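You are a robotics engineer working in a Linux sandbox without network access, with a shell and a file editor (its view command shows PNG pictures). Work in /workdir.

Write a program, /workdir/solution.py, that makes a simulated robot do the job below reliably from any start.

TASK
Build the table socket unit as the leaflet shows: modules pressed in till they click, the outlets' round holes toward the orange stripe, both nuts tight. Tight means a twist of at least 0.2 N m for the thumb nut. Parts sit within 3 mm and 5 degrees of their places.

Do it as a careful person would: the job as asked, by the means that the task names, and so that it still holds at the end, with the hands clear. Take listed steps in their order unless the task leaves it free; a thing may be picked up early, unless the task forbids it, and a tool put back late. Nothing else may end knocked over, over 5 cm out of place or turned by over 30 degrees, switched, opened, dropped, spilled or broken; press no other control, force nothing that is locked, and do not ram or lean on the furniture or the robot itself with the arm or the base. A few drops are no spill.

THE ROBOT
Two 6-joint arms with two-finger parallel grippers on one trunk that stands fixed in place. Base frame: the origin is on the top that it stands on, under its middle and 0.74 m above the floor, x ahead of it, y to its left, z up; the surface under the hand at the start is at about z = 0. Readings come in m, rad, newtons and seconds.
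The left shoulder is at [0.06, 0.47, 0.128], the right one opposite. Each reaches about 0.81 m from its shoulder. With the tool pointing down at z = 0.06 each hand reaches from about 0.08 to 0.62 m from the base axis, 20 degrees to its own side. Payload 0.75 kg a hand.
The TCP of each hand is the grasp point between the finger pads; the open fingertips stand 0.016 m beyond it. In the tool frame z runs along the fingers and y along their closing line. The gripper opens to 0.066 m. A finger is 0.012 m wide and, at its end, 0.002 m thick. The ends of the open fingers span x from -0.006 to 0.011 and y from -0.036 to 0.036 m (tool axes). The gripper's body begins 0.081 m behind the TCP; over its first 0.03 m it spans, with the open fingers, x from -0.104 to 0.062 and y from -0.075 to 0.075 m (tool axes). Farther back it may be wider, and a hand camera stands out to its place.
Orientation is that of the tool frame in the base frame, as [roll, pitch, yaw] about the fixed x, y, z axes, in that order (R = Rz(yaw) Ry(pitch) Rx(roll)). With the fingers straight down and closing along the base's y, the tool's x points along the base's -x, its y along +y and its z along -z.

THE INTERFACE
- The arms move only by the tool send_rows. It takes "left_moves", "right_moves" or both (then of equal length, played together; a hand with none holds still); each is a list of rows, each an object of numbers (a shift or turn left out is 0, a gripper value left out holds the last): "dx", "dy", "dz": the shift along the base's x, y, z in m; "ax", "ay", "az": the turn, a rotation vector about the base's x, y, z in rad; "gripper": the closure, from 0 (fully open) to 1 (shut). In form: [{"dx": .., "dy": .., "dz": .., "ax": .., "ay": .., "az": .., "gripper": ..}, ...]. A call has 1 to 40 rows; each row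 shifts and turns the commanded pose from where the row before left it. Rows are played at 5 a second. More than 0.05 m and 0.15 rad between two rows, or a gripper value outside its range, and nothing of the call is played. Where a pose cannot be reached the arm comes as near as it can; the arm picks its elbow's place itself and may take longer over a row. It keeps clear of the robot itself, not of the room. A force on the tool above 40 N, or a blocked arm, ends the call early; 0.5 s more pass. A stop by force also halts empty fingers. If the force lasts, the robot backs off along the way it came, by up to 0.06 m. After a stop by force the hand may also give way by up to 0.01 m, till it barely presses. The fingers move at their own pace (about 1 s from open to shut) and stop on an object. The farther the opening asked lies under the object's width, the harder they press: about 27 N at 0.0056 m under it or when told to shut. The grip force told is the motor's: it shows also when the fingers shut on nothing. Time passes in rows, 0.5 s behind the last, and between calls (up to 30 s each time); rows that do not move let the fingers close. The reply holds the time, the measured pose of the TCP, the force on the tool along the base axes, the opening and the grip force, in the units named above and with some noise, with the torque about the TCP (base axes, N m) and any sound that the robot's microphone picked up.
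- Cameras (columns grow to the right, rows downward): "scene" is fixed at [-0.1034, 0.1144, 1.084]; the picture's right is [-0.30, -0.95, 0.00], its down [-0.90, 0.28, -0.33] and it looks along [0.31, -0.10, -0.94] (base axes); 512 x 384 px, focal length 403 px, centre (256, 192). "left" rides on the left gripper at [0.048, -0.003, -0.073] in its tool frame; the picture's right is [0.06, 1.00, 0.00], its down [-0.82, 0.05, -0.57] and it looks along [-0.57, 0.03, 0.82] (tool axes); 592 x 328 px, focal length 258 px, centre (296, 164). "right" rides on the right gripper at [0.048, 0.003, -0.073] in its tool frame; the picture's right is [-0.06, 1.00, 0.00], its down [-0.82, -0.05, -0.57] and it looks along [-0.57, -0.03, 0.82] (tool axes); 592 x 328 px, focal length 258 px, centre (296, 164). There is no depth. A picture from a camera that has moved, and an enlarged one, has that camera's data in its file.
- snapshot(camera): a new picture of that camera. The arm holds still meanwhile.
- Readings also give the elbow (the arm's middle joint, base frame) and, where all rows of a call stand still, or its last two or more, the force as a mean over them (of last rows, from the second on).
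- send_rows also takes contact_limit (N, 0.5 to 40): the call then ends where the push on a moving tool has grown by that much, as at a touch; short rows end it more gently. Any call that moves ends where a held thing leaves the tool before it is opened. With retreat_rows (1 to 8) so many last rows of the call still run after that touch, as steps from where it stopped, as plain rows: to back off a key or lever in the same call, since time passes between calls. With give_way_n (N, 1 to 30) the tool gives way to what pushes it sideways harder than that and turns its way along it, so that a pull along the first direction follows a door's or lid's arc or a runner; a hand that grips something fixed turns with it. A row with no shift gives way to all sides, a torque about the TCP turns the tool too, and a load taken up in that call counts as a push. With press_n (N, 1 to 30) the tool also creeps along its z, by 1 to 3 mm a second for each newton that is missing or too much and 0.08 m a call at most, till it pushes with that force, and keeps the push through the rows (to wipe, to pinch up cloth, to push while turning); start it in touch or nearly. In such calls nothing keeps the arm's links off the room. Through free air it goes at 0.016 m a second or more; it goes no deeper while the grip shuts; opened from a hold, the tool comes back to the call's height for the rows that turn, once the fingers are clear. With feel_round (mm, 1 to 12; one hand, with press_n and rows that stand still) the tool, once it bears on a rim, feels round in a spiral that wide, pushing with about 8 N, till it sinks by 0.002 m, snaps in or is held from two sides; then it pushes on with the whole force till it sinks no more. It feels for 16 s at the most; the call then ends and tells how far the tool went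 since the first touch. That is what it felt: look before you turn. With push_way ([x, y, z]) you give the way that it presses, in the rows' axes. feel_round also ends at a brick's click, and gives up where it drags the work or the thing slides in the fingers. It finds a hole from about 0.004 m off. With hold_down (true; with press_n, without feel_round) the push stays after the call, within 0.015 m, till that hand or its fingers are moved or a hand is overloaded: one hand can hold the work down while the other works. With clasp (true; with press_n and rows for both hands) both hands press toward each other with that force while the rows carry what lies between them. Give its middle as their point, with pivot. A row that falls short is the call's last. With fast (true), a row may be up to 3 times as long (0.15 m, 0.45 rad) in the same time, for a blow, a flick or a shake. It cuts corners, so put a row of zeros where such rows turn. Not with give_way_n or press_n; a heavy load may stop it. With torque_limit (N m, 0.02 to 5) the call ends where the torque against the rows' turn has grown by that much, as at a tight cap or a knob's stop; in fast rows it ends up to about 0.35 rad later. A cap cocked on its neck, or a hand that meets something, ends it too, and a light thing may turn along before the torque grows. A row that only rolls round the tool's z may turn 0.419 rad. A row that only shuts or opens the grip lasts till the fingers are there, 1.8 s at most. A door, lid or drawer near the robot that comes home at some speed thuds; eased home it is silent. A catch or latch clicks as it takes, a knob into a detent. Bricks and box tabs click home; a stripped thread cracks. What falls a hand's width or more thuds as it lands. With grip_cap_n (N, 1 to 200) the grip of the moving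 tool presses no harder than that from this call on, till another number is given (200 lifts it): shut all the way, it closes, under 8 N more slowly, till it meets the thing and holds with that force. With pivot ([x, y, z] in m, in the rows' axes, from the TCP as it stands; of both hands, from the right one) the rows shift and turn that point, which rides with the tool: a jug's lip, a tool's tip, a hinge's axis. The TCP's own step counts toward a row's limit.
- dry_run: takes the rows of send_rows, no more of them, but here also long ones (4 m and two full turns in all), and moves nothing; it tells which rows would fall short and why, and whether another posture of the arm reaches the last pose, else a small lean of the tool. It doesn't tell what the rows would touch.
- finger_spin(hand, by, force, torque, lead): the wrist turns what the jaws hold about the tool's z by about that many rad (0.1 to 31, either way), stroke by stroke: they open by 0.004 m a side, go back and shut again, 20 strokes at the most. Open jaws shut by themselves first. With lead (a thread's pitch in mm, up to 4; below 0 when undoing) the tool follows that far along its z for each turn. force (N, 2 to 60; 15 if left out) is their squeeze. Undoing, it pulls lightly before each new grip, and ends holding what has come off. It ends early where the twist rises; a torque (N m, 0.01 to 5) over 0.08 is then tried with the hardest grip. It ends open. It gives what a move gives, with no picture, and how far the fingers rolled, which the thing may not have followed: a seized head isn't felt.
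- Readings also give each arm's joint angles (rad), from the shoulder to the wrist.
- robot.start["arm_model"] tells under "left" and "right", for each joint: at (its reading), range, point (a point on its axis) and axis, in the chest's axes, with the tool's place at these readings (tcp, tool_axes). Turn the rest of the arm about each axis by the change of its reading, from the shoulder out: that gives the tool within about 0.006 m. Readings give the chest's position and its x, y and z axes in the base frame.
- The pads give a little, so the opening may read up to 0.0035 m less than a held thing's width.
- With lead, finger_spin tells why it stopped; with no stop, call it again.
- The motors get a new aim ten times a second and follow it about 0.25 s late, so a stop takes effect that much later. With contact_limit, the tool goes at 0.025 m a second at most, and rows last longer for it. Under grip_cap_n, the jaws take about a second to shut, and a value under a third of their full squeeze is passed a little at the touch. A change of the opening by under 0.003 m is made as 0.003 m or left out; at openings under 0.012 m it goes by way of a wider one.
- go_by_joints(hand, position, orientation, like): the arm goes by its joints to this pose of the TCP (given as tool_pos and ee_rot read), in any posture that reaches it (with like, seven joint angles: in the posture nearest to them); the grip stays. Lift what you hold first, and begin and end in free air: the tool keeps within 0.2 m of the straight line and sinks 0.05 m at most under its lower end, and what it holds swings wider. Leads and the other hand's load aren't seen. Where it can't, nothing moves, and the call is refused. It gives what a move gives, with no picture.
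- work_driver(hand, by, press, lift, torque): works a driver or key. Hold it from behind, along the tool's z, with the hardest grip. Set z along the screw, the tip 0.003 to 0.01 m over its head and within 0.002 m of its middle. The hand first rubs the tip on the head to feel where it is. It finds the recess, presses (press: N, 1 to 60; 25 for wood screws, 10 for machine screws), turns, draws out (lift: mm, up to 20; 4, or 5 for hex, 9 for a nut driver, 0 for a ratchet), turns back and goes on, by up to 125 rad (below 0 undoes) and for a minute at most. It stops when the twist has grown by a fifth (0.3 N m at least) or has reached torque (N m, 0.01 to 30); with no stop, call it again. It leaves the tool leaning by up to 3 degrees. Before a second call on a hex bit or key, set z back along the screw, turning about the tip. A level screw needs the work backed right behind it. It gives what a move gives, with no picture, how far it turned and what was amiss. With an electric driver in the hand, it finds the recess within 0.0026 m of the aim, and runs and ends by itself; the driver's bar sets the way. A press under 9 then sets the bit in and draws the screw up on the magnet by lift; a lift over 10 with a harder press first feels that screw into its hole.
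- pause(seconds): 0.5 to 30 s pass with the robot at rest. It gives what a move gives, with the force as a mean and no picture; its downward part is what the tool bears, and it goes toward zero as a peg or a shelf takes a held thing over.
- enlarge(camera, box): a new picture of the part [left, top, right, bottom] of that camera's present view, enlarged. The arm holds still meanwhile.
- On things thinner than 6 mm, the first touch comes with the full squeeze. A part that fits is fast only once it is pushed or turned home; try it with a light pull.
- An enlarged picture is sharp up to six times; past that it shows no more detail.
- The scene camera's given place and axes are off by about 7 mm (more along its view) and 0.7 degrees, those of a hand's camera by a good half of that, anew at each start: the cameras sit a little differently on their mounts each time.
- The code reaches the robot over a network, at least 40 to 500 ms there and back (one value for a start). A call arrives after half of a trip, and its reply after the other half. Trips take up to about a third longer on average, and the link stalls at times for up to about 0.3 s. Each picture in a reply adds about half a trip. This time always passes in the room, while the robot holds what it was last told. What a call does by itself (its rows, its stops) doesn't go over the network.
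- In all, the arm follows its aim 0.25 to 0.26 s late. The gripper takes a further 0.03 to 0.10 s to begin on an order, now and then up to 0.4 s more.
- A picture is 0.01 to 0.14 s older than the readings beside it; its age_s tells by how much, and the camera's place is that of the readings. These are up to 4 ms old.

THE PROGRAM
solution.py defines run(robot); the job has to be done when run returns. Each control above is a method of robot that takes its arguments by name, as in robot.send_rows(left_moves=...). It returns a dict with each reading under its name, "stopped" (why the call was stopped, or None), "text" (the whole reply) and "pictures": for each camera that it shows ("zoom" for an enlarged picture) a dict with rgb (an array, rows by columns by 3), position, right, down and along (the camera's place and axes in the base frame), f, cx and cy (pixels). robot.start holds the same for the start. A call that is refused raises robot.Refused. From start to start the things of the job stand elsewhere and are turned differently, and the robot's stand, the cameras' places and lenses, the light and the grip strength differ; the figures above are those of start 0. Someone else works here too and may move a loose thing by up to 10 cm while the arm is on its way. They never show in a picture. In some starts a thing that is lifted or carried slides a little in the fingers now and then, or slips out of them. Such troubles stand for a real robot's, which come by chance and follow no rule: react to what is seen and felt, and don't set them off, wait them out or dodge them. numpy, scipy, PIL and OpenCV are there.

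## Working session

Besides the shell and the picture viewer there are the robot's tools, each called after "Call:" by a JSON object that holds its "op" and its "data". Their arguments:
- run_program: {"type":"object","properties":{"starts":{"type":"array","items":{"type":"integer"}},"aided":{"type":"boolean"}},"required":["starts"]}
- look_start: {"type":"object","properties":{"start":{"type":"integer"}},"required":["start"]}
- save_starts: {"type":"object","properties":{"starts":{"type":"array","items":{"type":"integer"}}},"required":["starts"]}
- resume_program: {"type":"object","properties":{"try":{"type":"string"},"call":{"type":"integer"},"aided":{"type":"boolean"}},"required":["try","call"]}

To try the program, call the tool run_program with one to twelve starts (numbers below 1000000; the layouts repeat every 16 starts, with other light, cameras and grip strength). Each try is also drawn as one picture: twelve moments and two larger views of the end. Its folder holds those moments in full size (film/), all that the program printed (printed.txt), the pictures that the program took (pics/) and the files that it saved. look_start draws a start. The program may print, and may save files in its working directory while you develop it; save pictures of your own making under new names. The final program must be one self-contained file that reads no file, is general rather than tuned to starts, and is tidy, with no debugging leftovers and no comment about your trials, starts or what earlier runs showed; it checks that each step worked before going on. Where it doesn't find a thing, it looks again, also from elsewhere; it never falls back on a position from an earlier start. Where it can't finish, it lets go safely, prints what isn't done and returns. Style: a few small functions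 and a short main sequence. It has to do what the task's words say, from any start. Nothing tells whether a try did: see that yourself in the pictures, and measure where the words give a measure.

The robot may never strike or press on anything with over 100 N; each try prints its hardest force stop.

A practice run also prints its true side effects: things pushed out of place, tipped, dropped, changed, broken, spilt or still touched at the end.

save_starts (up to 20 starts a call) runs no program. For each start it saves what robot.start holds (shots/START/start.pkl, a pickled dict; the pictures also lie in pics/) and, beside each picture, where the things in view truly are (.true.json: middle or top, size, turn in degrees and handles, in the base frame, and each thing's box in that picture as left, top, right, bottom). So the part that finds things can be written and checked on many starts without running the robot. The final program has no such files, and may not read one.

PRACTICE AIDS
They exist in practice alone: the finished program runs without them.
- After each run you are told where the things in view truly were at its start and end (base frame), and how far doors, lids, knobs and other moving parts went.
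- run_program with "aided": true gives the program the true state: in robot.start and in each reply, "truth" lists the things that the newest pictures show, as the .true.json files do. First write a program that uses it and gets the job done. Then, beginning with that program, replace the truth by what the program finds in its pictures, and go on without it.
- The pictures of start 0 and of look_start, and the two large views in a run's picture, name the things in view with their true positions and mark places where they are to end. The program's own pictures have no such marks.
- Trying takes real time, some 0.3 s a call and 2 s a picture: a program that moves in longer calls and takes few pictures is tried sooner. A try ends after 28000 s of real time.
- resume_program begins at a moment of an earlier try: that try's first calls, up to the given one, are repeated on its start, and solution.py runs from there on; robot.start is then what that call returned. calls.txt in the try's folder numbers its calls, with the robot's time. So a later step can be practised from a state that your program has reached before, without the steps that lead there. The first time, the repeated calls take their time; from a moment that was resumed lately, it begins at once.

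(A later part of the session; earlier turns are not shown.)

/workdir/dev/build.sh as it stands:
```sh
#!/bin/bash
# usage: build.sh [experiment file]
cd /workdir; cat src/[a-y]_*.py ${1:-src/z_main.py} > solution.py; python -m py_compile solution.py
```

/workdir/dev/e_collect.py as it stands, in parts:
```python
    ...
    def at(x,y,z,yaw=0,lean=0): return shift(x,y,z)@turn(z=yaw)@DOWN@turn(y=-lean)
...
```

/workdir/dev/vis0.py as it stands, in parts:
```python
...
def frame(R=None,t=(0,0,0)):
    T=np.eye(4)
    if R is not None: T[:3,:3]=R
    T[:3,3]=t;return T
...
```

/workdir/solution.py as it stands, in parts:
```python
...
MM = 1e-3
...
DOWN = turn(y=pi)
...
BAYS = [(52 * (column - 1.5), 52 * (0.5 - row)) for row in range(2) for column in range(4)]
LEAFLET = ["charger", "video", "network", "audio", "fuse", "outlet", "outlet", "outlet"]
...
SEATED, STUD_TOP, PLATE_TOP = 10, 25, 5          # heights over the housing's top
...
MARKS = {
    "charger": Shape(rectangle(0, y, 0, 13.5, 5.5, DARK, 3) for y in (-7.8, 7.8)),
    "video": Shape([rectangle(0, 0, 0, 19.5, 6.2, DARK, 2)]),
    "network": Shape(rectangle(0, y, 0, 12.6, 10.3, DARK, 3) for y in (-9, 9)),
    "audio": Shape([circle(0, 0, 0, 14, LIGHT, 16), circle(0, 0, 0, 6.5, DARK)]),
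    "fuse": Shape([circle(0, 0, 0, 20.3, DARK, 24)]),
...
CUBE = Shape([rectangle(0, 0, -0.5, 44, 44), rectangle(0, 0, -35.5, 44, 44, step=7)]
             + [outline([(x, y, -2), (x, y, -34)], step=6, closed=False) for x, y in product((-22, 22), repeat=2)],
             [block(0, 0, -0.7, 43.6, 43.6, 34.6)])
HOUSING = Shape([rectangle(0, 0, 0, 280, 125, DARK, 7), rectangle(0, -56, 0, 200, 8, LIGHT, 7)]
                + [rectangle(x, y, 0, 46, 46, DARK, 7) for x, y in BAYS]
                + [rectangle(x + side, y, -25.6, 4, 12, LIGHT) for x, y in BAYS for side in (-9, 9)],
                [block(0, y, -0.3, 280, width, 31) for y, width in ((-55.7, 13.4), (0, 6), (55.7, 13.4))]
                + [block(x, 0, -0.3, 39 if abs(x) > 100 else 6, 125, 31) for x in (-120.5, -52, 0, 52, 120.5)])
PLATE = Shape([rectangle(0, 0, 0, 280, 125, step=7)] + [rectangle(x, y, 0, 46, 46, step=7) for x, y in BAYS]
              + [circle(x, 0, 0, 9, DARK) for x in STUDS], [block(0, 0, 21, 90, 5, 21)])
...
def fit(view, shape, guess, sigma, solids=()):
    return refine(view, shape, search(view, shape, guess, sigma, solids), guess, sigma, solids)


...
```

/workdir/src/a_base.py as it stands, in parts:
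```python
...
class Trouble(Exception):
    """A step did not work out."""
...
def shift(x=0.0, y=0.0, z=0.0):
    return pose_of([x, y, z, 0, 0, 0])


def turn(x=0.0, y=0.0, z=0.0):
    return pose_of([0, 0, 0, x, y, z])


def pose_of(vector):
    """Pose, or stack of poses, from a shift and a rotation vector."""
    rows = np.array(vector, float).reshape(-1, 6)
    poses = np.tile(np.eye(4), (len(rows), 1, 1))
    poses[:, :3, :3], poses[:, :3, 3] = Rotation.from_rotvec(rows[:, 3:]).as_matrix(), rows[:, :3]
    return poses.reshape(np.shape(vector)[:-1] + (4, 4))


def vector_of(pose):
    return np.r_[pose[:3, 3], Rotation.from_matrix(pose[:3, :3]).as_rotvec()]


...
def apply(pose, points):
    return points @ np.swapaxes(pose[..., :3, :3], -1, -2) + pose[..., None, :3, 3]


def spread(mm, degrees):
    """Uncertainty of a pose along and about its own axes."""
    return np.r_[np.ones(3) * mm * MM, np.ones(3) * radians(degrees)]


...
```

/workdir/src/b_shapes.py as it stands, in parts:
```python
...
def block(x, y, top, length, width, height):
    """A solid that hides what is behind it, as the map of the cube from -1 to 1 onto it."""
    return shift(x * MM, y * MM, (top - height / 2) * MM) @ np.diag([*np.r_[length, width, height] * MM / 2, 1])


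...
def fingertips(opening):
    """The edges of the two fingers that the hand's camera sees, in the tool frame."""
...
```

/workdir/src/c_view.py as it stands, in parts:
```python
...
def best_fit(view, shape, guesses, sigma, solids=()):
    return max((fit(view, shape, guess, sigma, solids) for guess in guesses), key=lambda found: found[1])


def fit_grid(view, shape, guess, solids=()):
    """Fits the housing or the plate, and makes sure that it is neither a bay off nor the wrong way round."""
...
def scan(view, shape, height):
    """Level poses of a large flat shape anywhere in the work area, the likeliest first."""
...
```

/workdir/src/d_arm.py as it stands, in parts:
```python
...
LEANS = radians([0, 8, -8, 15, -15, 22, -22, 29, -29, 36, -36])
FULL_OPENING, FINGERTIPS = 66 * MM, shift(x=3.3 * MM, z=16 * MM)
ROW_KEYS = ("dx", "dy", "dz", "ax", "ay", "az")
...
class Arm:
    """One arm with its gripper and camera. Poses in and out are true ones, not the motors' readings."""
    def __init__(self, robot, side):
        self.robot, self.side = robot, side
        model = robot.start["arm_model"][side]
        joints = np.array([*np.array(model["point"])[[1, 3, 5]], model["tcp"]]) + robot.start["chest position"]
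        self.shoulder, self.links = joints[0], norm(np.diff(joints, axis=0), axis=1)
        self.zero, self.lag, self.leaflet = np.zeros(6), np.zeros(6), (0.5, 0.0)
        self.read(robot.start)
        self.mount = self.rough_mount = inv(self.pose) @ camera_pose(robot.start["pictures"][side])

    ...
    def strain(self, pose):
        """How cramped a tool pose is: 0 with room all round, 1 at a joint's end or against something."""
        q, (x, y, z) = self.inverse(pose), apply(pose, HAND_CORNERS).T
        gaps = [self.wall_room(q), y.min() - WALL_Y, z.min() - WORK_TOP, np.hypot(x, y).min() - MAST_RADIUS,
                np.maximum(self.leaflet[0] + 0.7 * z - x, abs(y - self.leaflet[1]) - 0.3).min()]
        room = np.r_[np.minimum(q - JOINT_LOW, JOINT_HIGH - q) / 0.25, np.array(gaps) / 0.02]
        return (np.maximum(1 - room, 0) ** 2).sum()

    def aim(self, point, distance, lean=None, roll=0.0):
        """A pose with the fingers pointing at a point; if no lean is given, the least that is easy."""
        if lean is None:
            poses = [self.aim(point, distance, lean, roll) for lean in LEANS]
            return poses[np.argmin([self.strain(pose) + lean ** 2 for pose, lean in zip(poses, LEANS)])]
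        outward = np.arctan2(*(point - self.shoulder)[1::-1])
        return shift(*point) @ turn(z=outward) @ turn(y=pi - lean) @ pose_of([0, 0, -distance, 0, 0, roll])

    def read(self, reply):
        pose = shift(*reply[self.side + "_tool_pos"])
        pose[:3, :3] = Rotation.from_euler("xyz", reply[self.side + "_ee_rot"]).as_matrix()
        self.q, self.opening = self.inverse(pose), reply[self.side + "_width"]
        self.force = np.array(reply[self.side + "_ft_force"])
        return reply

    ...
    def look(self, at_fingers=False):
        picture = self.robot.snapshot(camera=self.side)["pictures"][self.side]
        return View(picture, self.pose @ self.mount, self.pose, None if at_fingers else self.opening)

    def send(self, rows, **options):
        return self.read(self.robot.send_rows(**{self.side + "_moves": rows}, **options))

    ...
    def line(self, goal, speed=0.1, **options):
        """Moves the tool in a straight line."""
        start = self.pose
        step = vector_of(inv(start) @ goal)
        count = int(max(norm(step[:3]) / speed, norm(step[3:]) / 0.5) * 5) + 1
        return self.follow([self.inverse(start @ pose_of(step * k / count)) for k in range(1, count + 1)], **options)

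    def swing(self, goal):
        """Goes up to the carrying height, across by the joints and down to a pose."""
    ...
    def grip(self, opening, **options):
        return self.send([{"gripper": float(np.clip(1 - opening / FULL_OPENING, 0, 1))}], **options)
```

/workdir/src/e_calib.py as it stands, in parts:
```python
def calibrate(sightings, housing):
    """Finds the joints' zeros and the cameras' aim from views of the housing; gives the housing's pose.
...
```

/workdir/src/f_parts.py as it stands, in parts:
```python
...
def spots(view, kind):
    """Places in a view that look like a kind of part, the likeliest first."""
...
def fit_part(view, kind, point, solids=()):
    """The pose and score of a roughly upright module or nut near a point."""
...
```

View /workdir/dev/b.png

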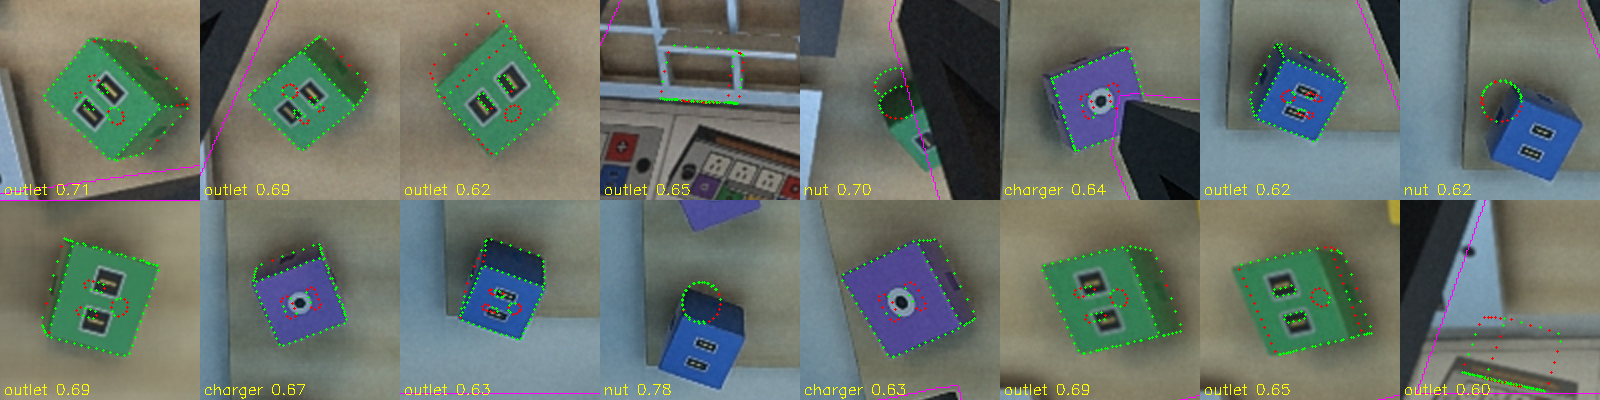

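```bash
cd /workdir && cat > src/g_bench.py <<'EOF'

# ---------------------------------------------------------------- what is where

GOOD = 0.7                                                # the score from which a fit is believed
SURVEY = [(0.23, 0.29, 0.24, -0.35), (0.33, 0.18, 0.25, -0.1), (0.33, 0.38, 0.25, -0.25)]   # x, |y|, z, lean
CALIBRATION = [(0.03, 0.14, 0.1, 1.1), (0.02, 0.12, 0.5, 0), (0.06, 0.12, 0.05, -1.2), (0, 0.11, 0.4, 2.4)]


def gap(points, solids):
    """The least distance from points to solids."""
    return min((norm(np.maximum(abs(apply(inv(solid), points)) - 1, 0) * norm(solid[:3, :3], axis=0), axis=1).min()
                for solid in solids), default=1.0)


def footprint(pose, top):
    return pose @ block(0, 0, top, 280, 125, 80)


class Bench:
    """The two arms and what is known of the kit."""

    def __init__(self, robot):
        self.robot, self.arms = robot, [Arm(robot, side) for side in ("left", "right")]
        self.housing = self.plate = None
        self.fitted = []          # kind and pose in the housing's frame of what is built in
        self.loose = []           # kind, pose and score of the modules and nuts lying about

    @property
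    def unit(self):
        """The shape of the housing with all that is built into it."""
        return sum((SHAPES[kind].at(place) for kind, place in self.fitted), HOUSING)

    def obstacles(self, but=None):
        solids = [footprint(self.housing, SEATED if self.fitted else 0)]
        solids += [footprint(self.plate, 0)] if self.plate is not None and self.plate is not but else []
        return solids + [pose @ solid for kind, pose, _ in self.loose if pose is not but
                         for solid in SHAPES[kind].solids]

    def move(self, arm, goal):
        """Brings one arm to a pose, with the other one out of its way."""
        for other in self.arms:
            if other is not arm and abs(other.pose[1, 3]) < 0.33 and other.pose[1, 3] * other.outward < 1:
                if abs(other.pose[1, 3] - goal[1, 3]) < 0.42 or other.pose[1, 3] * other.outward < 0.1:
                    other.swing(other.overlook(*SURVEY[-1]))
        if arm.swing(goal)["stopped"]:
            raise Trouble("an arm was stopped on its way")

    def view_from(self, arm, goal):
        self.move(arm, goal)
        return arm.look()

    def nearest_arm(self, point):
        return min(self.arms, key=lambda arm: norm(arm.shoulder - point))

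    def find_flat(self, arm, kind):
        """Looks over the middle of the table for the housing or the plate; gives its pose and the view."""
        shape = self.unit if kind == "housing" else PLATE
        for x, y, lean in ((0.18, 0.05, -0.15), (0.28, 0.08, -0.1), (0.22, 0.18, -0.2), (0.14, 0.1, -0.2)):
            view = self.view_from(arm, arm.overlook(x, y, 0.24, lean))
            for guess in scan(view, shape, TOP_HEIGHT[kind]):
                pose, score = fit_grid(view, shape, guess)
                if score > GOOD:
                    return pose, view
        raise Trouble(f"the {kind} is not to be seen")

    def find_fingers(self, arm):
        """Corrects the camera's place on the hand by where it sees the fingertips."""
        for place in SURVEY[::-1] * 2:
            self.move(arm, arm.overlook(*place))
            view = arm.look(at_fingers=True)
            tool, score = best_fit(view, fingertips(arm.opening), [view.tool] * 4, spread(3, 0.3))
            if score > 0.75:
                arm.mount = arm.rough_mount = inv(tool) @ view.camera
                return
        raise Trouble(f"the {arm.side} camera does not show the fingertips")

    def get_bearings(self):
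        """Calibrates both arms on the housing, and finds the plate."""
        for arm in self.arms:
            arm.grip(FULL_OPENING)
            self.find_fingers(arm)
        sightings = []
        for arm in self.arms:
            self.housing, view = self.find_flat(arm, "housing")
            own = [(arm, arm.q, inv(view.camera) @ self.housing)]
            for aside, distance, lean, roll in CALIBRATION:
                point = self.housing[:3, 3] + [0, aside * arm.outward, -0.01]
                view = self.view_from(arm, arm.aim(point, distance, lean, -roll * arm.outward))
                pose, score = fit_grid(view, self.unit, self.housing)
                if score > GOOD:
                    own.append((arm, arm.q, inv(view.camera) @ pose))
            sightings += own
            self.housing = calibrate(sightings, self.housing)
        self.plate, _ = self.find_flat(self.arms[1], "plate")
        for arm in self.arms:
            arm.leaflet = self.plate[:2, 3] + [0.08, 0]

    def note_parts(self, view, kinds, near=None):
        """Adds the parts that a view shows to the loose ones; of two in one place the likelier stays."""
        taken = [footprint(pose, 40) for pose in (self.housing, self.plate) if pose is not None]
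        leaflet = self.arms[0].leaflet
        for kind in kinds:
            for point in spots(view, kind):
                if (gap(point[None], taken) < 0.008 or near is not None and norm(point - near) > 0.13
                        or point[0] > leaflet[0] + 0.01 and abs(point[1] - leaflet[1]) < 0.25):
                    continue
                pose, score = fit_part(view, kind, point)
                rivals = [part for part in self.loose if norm((part[1] - pose)[:2, 3]) < 0.033]
                if score > GOOD and all(score > rival[2] for rival in rivals):
                    self.loose = [part for part in self.loose if not any(part is rival for rival in rivals)]
                    self.loose.append((kind, pose, score))

    def survey(self):
        self.loose = []
        for arm in self.arms[::-1]:
            for place in SURVEY:
                self.note_parts(self.view_from(arm, arm.overlook(*place)), [*MARKS, "nut"])

    def forget(self, pose):
        self.loose = [part for part in self.loose if part[1] is not pose]

    def find(self, kind, wanted_at):
        """The pose of a loose part from close by; the table is searched anew where it isn't as noted."""
        for _ in range(3):
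            noted = sorted((pose for name, pose, _ in self.loose if name == kind),
                           key=lambda pose: norm(pose[:3, 3] - wanted_at))
            for pose in noted:
                arm = self.nearest_arm(pose[:3, 3])
                view = self.view_from(arm, arm.aim(pose[:3, 3], 0.075))
                self.forget(pose)
                others = list(self.loose)
                self.note_parts(view, [kind], pose[:3, 3])
                fresh = [part[1] for part in self.loose if not any(part is other for other in others)]
                if fresh:
                    return min(fresh, key=lambda new: norm((new - pose)[:3, 3]))
            self.survey()
        raise Trouble(f"no loose {kind} is to be seen")

EOF
cat > src/h_handle.py <<'EOF'

# ---------------------------------------------------------------- taking a part

PAD = shift(x=3 * MM, z=11 * MM)                          # where the fingers bear on a part
GRIP_LEVEL = {**dict.fromkeys(MARKS, -7 * MM), "nut": -7 * MM, "plate": 9 * MM}
GRIP_WIDTH = {**dict.fromkeys(MARKS, 45 * MM), "nut": 27 * MM, "plate": 4 * MM}
FINGER_POINTS = np.array([(x, side * y, z) for side in (-1, 1) for y, z, xs in
                          ((1, 16, (-2, 8)), (6, -4, (-10, 14)), (11, -24, (-18, 20))) for x in xs]) * MM


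def places_for(kind, place):
    """The poses, in the housing's frame, that count as one and the same place."""
    return [place @ turn(z=2 * pi * k / SYMMETRY[kind]) for k in range(SYMMETRY[kind])]


def crowding(tool, opening, solids):
    points = FINGER_POINTS + np.outer(np.sign(FINGER_POINTS[:, 1]), [0, opening / 2, 0])
    return max(0, 1 - gap(apply(tool, points), solids) / 0.006) ** 2


def plan_grasp(bench, kind, pose, places):
    """The arm, and the tool's pose in the part's frame, that take a part and bring it in with most room."""
    solids, options = bench.obstacles(but=pose), []
    for arm, yaw, lean in product(bench.arms, np.arange(0, 2 * pi, pi if kind == "plate" else pi / 2), LEANS):
        grasp = pose_of([0, 0, GRIP_LEVEL[kind], 0, 0, yaw]) @ turn(y=pi + lean) @ inv(PAD)
        cost = arm.strain(pose @ grasp) + arm.strain(pose @ grasp @ shift(z=-0.045)) + lean ** 2
        if cost < 5:
            cost += crowding(pose @ grasp, GRIP_WIDTH[kind] + 0.014, solids)
            cost += min(placing_strain(arm, bench.housing @ place, grasp) for place in places)
            options.append((cost, arm, grasp))
    if not options:
        raise Trouble(f"the {kind} lies out of reach")
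    return min(options, key=lambda option: option[0])


def placing_strain(arm, target, grasp):
    return arm.strain(target @ grasp) + arm.strain(target @ shift(z=0.04) @ grasp)


def in_hand(view, kind, held):
    """The pose of the part between the fingers, in the tool frame."""
    pose, score = best_fit(view, SHAPES[kind], [view.tool @ held] * 2, spread(3, 5))
    if score < 0.6:
        raise Trouble(f"the {kind} is not in the hand as it should be")
    return inv(view.tool) @ pose


def take(bench, arm, kind, pose, grasp):
    """Picks up a part and gives its pose in the tool frame."""
    view = bench.view_from(arm, pose @ grasp @ shift(z=-0.045))
    bench.forget(pose)
    pose, score = best_fit(view, SHAPES[kind], [pose] * 3, spread(4, 4))
    if score < 0.6:
        raise Trouble(f"the {kind} is no longer where it was")
    arm.grip(GRIP_WIDTH[kind] + 0.014)
    arm.line(pose @ grasp @ shift(z=-0.02))
    arm.line(pose @ grasp, speed=0.05)
    arm.grip(0)
    arm.line(shift(z=0.04) @ arm.pose)
    if abs(arm.opening - GRIP_WIDTH[kind] + 0.001) > 0.004:
        raise Trouble(f"the fingers missed the {kind}")
    return in_hand(arm.look(), kind, inv(grasp))


def line_up(bench, arm, kind, held, place, tolerance=0.4 * MM, tries=5):
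    """Brings the held part to a pose in the housing's frame, measuring both in each picture."""
    for attempt in range(tries + 1):
        view = arm.look()
        held = in_hand(view, kind, held)
        solids = [view.tool @ held @ solid for solid in SHAPES[kind].solids]
        housing, score = fit(view, bench.unit, bench.housing, spread(2, 0.5), solids)
        if score < 0.55:
            raise Trouble("the housing is no longer where it was")
        bench.housing = housing
        error = vector_of(inv(housing @ place) @ view.tool @ held)
        log("   line_up", show(pose_of(error)), "score", round(score, 2), "held", show(held @ inv(DOWN))[:3])
        if norm(error[:2]) < tolerance and abs(error[2]) < 1.5 * MM and norm(error[3:]) < radians(0.6) or attempt == tries:
            return held
        arm.line(housing @ place @ inv(held), speed=0.03)

EOF
python - <<'EOF'
p='src/d_arm.py'; s=open(p).read()
s=s.replace('''        self.robot, self.side = robot, side
''','''        self.robot, self.side, self.outward = robot, side, 1 if side == "left" else -1
''')
s=s.replace('''    def read(self, reply):''','''    def overlook(self, x, aside, z, lean):
        """A pose over this arm's side of the table with the camera looking ahead."""
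        return shift(x, aside * self.outward, z) @ turn(y=pi - lean)

    def read(self, reply):''')
open(p,'w').write(s)
EOF
cat > src/y_dev.py <<'EOF'
import pickle as _pk
np.set_printoptions(precision=2,suppress=True,linewidth=200)
_LOGF=[None]; _CLOCK=[0]; _VIEWS=[]
def show(T): v=vector_of(T); return np.r_[v[:3]*1e3,np.degrees(v[3:])]
def log(*a):
    if _LOGF[0]: print(f'[{_CLOCK[0]:.0f}]',*a,file=_LOGF[0],flush=True)
class Spy:
    def __init__(s,robot):
        s._r=robot; s.start=robot.start; s.Refused=robot.Refused; _LOGF[0]=open('log.txt','w'); s.n=0; s.calls=open('replies.txt','w'); s.truth={}
    def __getattr__(s,name):
        def f(**kw):
            r=getattr(s._r,name)(**kw); s.n+=1; _CLOCK[0]=r.get('clock',_CLOCK[0]); s.last=r
            print('##',s.n,name,{k:(len(v) if 'moves' in k else v) for k,v in kw.items()},file=s.calls)
            print(r['text'],file=s.calls,flush=True)
            extra=[l for l in r['text'].split('\n') if l and not l.startswith(('left_','right_','clock','chest'))]
            if name not in('snapshot','enlarge') and extra: log('  #',s.n,name,' | '.join(extra)[:400])
            return r
        return f
_look=Arm.look
def _spy_look(self,at_fingers=False):
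    v=_look(self,at_fingers)
    if _LOGF[0]:
        _VIEWS.append(dict(n=self.robot.n,side=self.side,camera=v.camera,tool=v.tool,opening=self.opening,q=self.q,f=v.focal,png=cv2.imencode('.png',v.rgb)[1]))
        with open('views.pkl','ab') as f: _pk.dump(_VIEWS.pop(),f)
    return v
Arm.look=_spy_look
EOF
cat > dev/e_ins.py <<'EOF'
def run(robot):
    robot=Spy(robot); bench=Bench(robot)
    bench.get_bearings(); bench.survey()
    log('housing',show(bench.housing),[np.degrees(a.zero) for a in bench.arms])
    for k,p,s in bench.loose: log(k,show(p),round(s,2))
    for idx in (1,0):
        kind=LEAFLET[idx]; place=shift(*np.r_[BAYS[idx],SEATED]*MM); places=places_for(kind,place)
        pose=bench.find(kind,bench.housing[:3,3])
        cost,arm,grasp=plan_grasp(bench,kind,pose,places); log(kind,'plan',cost,arm.side,show(inv(DOWN)@grasp))
        held=take(bench,arm,kind,pose,grasp); log('held',show(held@grasp),arm.opening)
        place=min(places,key=lambda p:placing_strain(arm,bench.housing@p,inv(held)))
        bench.move(arm,bench.housing@place@shift(z=.045)@inv(held))
        def rep(tag): log(tag,show(inv(bench.housing@place)@arm.pose@held),arm.force)
        for off,mode in (((0,0),0),((1,0),0),((0,1),0),((-1.7,0),0),((0,-1.7),0),((2,2),1),((0,0),2)):
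            held=line_up(bench,arm,kind,held,place@shift(off[0]*MM,off[1]*MM,.030)); rep(f'--- off {off} mode {mode}')
            if mode==1:
                r=arm.send([{}]*2,press_n=8,feel_round=4,push_way=(-bench.housing[:3,2]).tolist()); rep('felt')
            else:
                for k in range(4):
                    d=-bench.housing[:3,2]*.004; arm.send([dict(zip(ROW_KEYS,d.tolist())),{},{}]); rep('down')
            v=arm.look(); held=in_hand(v,kind,held); rep('seen')
            if mode==2: break
            arm.lag[:]=0; arm.line(bench.housing@place@shift(z=.036)@inv(held),speed=.04)
        arm.grip(.052); arm.lag[:]=0; arm.line(shift(z=.03)@arm.pose); v=arm.look()
        T,s=best_fit(v,SHAPES[kind],[bench.housing@place@shift(z=z) for z in (0,.005,.012)],spread(3,2),[footprint(bench.housing,0)]); log('released',show(inv(bench.housing@place)@T),s)
        arm.grip(0)
        tip=T@inv(held); tip[:3,3]=0; tip=shift(*T[:3,3])@tip@inv(FINGERTIPS)
        arm.line(shift(z=.004)@tip)
        for f in (5,10,15,20,25,30):
            r=arm.send([{}]*6,press_n=f,push_way=(-bench.housing[:3,2]).tolist()); log('press',f,show(inv(bench.housing@place)@arm.pose@FINGERTIPS)[:3],arm.force)
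            if 'click' in r['text']: break
        arm.lag[:]=0; arm.line(shift(z=.05)@tip); arm.grip(FULL_OPENING); v=arm.look()
        bench.housing,s=fit(v,bench.unit,bench.housing,spread(3,1),[T@CUBE.solids[0]]); log('housing',show(bench.housing),s)
        T,s=best_fit(v,SHAPES[kind],[bench.housing@place@shift(z=z) for z in (0,.005,.012)],spread(3,2),[footprint(bench.housing,0)]); log('pressed',show(inv(bench.housing@place)@T),s)
        bench.fitted.append((kind,place))
EOF
sed -i 's#^def show(T).*##' dev/core.py; dev/build.sh dev/e_ins.py
```

```text
(no output)
```

Call:
{"op": "run_program", "data": {"starts": [1], "aided": true}}

```text
start 1: the program crashed; ended at 356 s after 286 calls; force stops 0; side effects: power charger is still touched; picture: runs/012_start1/film.png
truly, at the start (base frame, m): socket housing middle [0.262, 0.022, 0.038], turned -90.0 degrees; face plate middle [0.423, 0.022, 0.03], turned -90.0 degrees; fuse module middle [0.22, -0.251, 0.027], turned -9.0 degrees; outlet module middle [0.252, 0.215, 0.027], turned 115.0 degrees; outlet module middle [0.325, -0.188, 0.027], turned -98.0 degrees; outlet module middle [0.432, 0.32, 0.027], turned 67.0 degrees; charger module middle [0.449, -0.305, 0.027], turned 69.0 degrees; video module middle [0.278, 0.401, 0.025], turned -75.0 degrees; network module middle [0.325, 0.232, 0.027], turned -104.0 degrees; audio module middle [0.332, -0.298, 0.027], turned 113.0 degrees; thumb nut middle [0.345, 0.367, 0.018], turned 105.0 degrees; thumb nut middle [0.468, -0.201, 0.018], turned 53.0 degrees; socket kit board middle [0.34, 0.022, 0.009], turned -90.0 degrees; socket unit leaflet middle [0.616, 0.045, 0.133], turned -89.0 degrees
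truly, at the end (base frame, m): socket housing middle [0.262, 0.022, 0.038], turned -90.0 degrees; face plate middle [0.423, 0.022, 0.03], turned -90.0 degrees; fuse module middle [0.22, -0.251, 0.027], turned -9.0 degrees; outlet module middle [0.252, 0.215, 0.027], turned 115.0 degrees; outlet module middle [0.325, -0.188, 0.027], turned -98.0 degrees; outlet module middle [0.432, 0.32, 0.027], turned 67.0 degrees; charger module middle [0.3, 0.095, 0.067], turned -90.0 degrees; video module middle [0.288, 0.044, 0.055], turned 90.0 degrees; network module middle [0.325, 0.232, 0.027], turned -104.0 degrees; audio module middle [0.332, -0.298, 0.027], turned 113.0 degrees; thumb nut middle [0.345, 0.367, 0.018], turned 105.0 degrees; socket kit board middle [0.34, 0.022, 0.009], turned -90.0 degrees; socket unit leaflet middle [0.616, 0.045, 0.133], turned -89.0 degrees
Traceback (most recent call last):
  File "solution.py", line 771, in run
    held=line_up(bench,arm,kind,held,place@shift(off[0]*MM,off[1]*MM,.030)); rep(f'--- off {off} mode {mode}')
  File "solution.py", line 723, in line_up
    raise Trouble("the housing is no longer where it was")
<run_path>.Trouble: the housing is no longer where it was
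```

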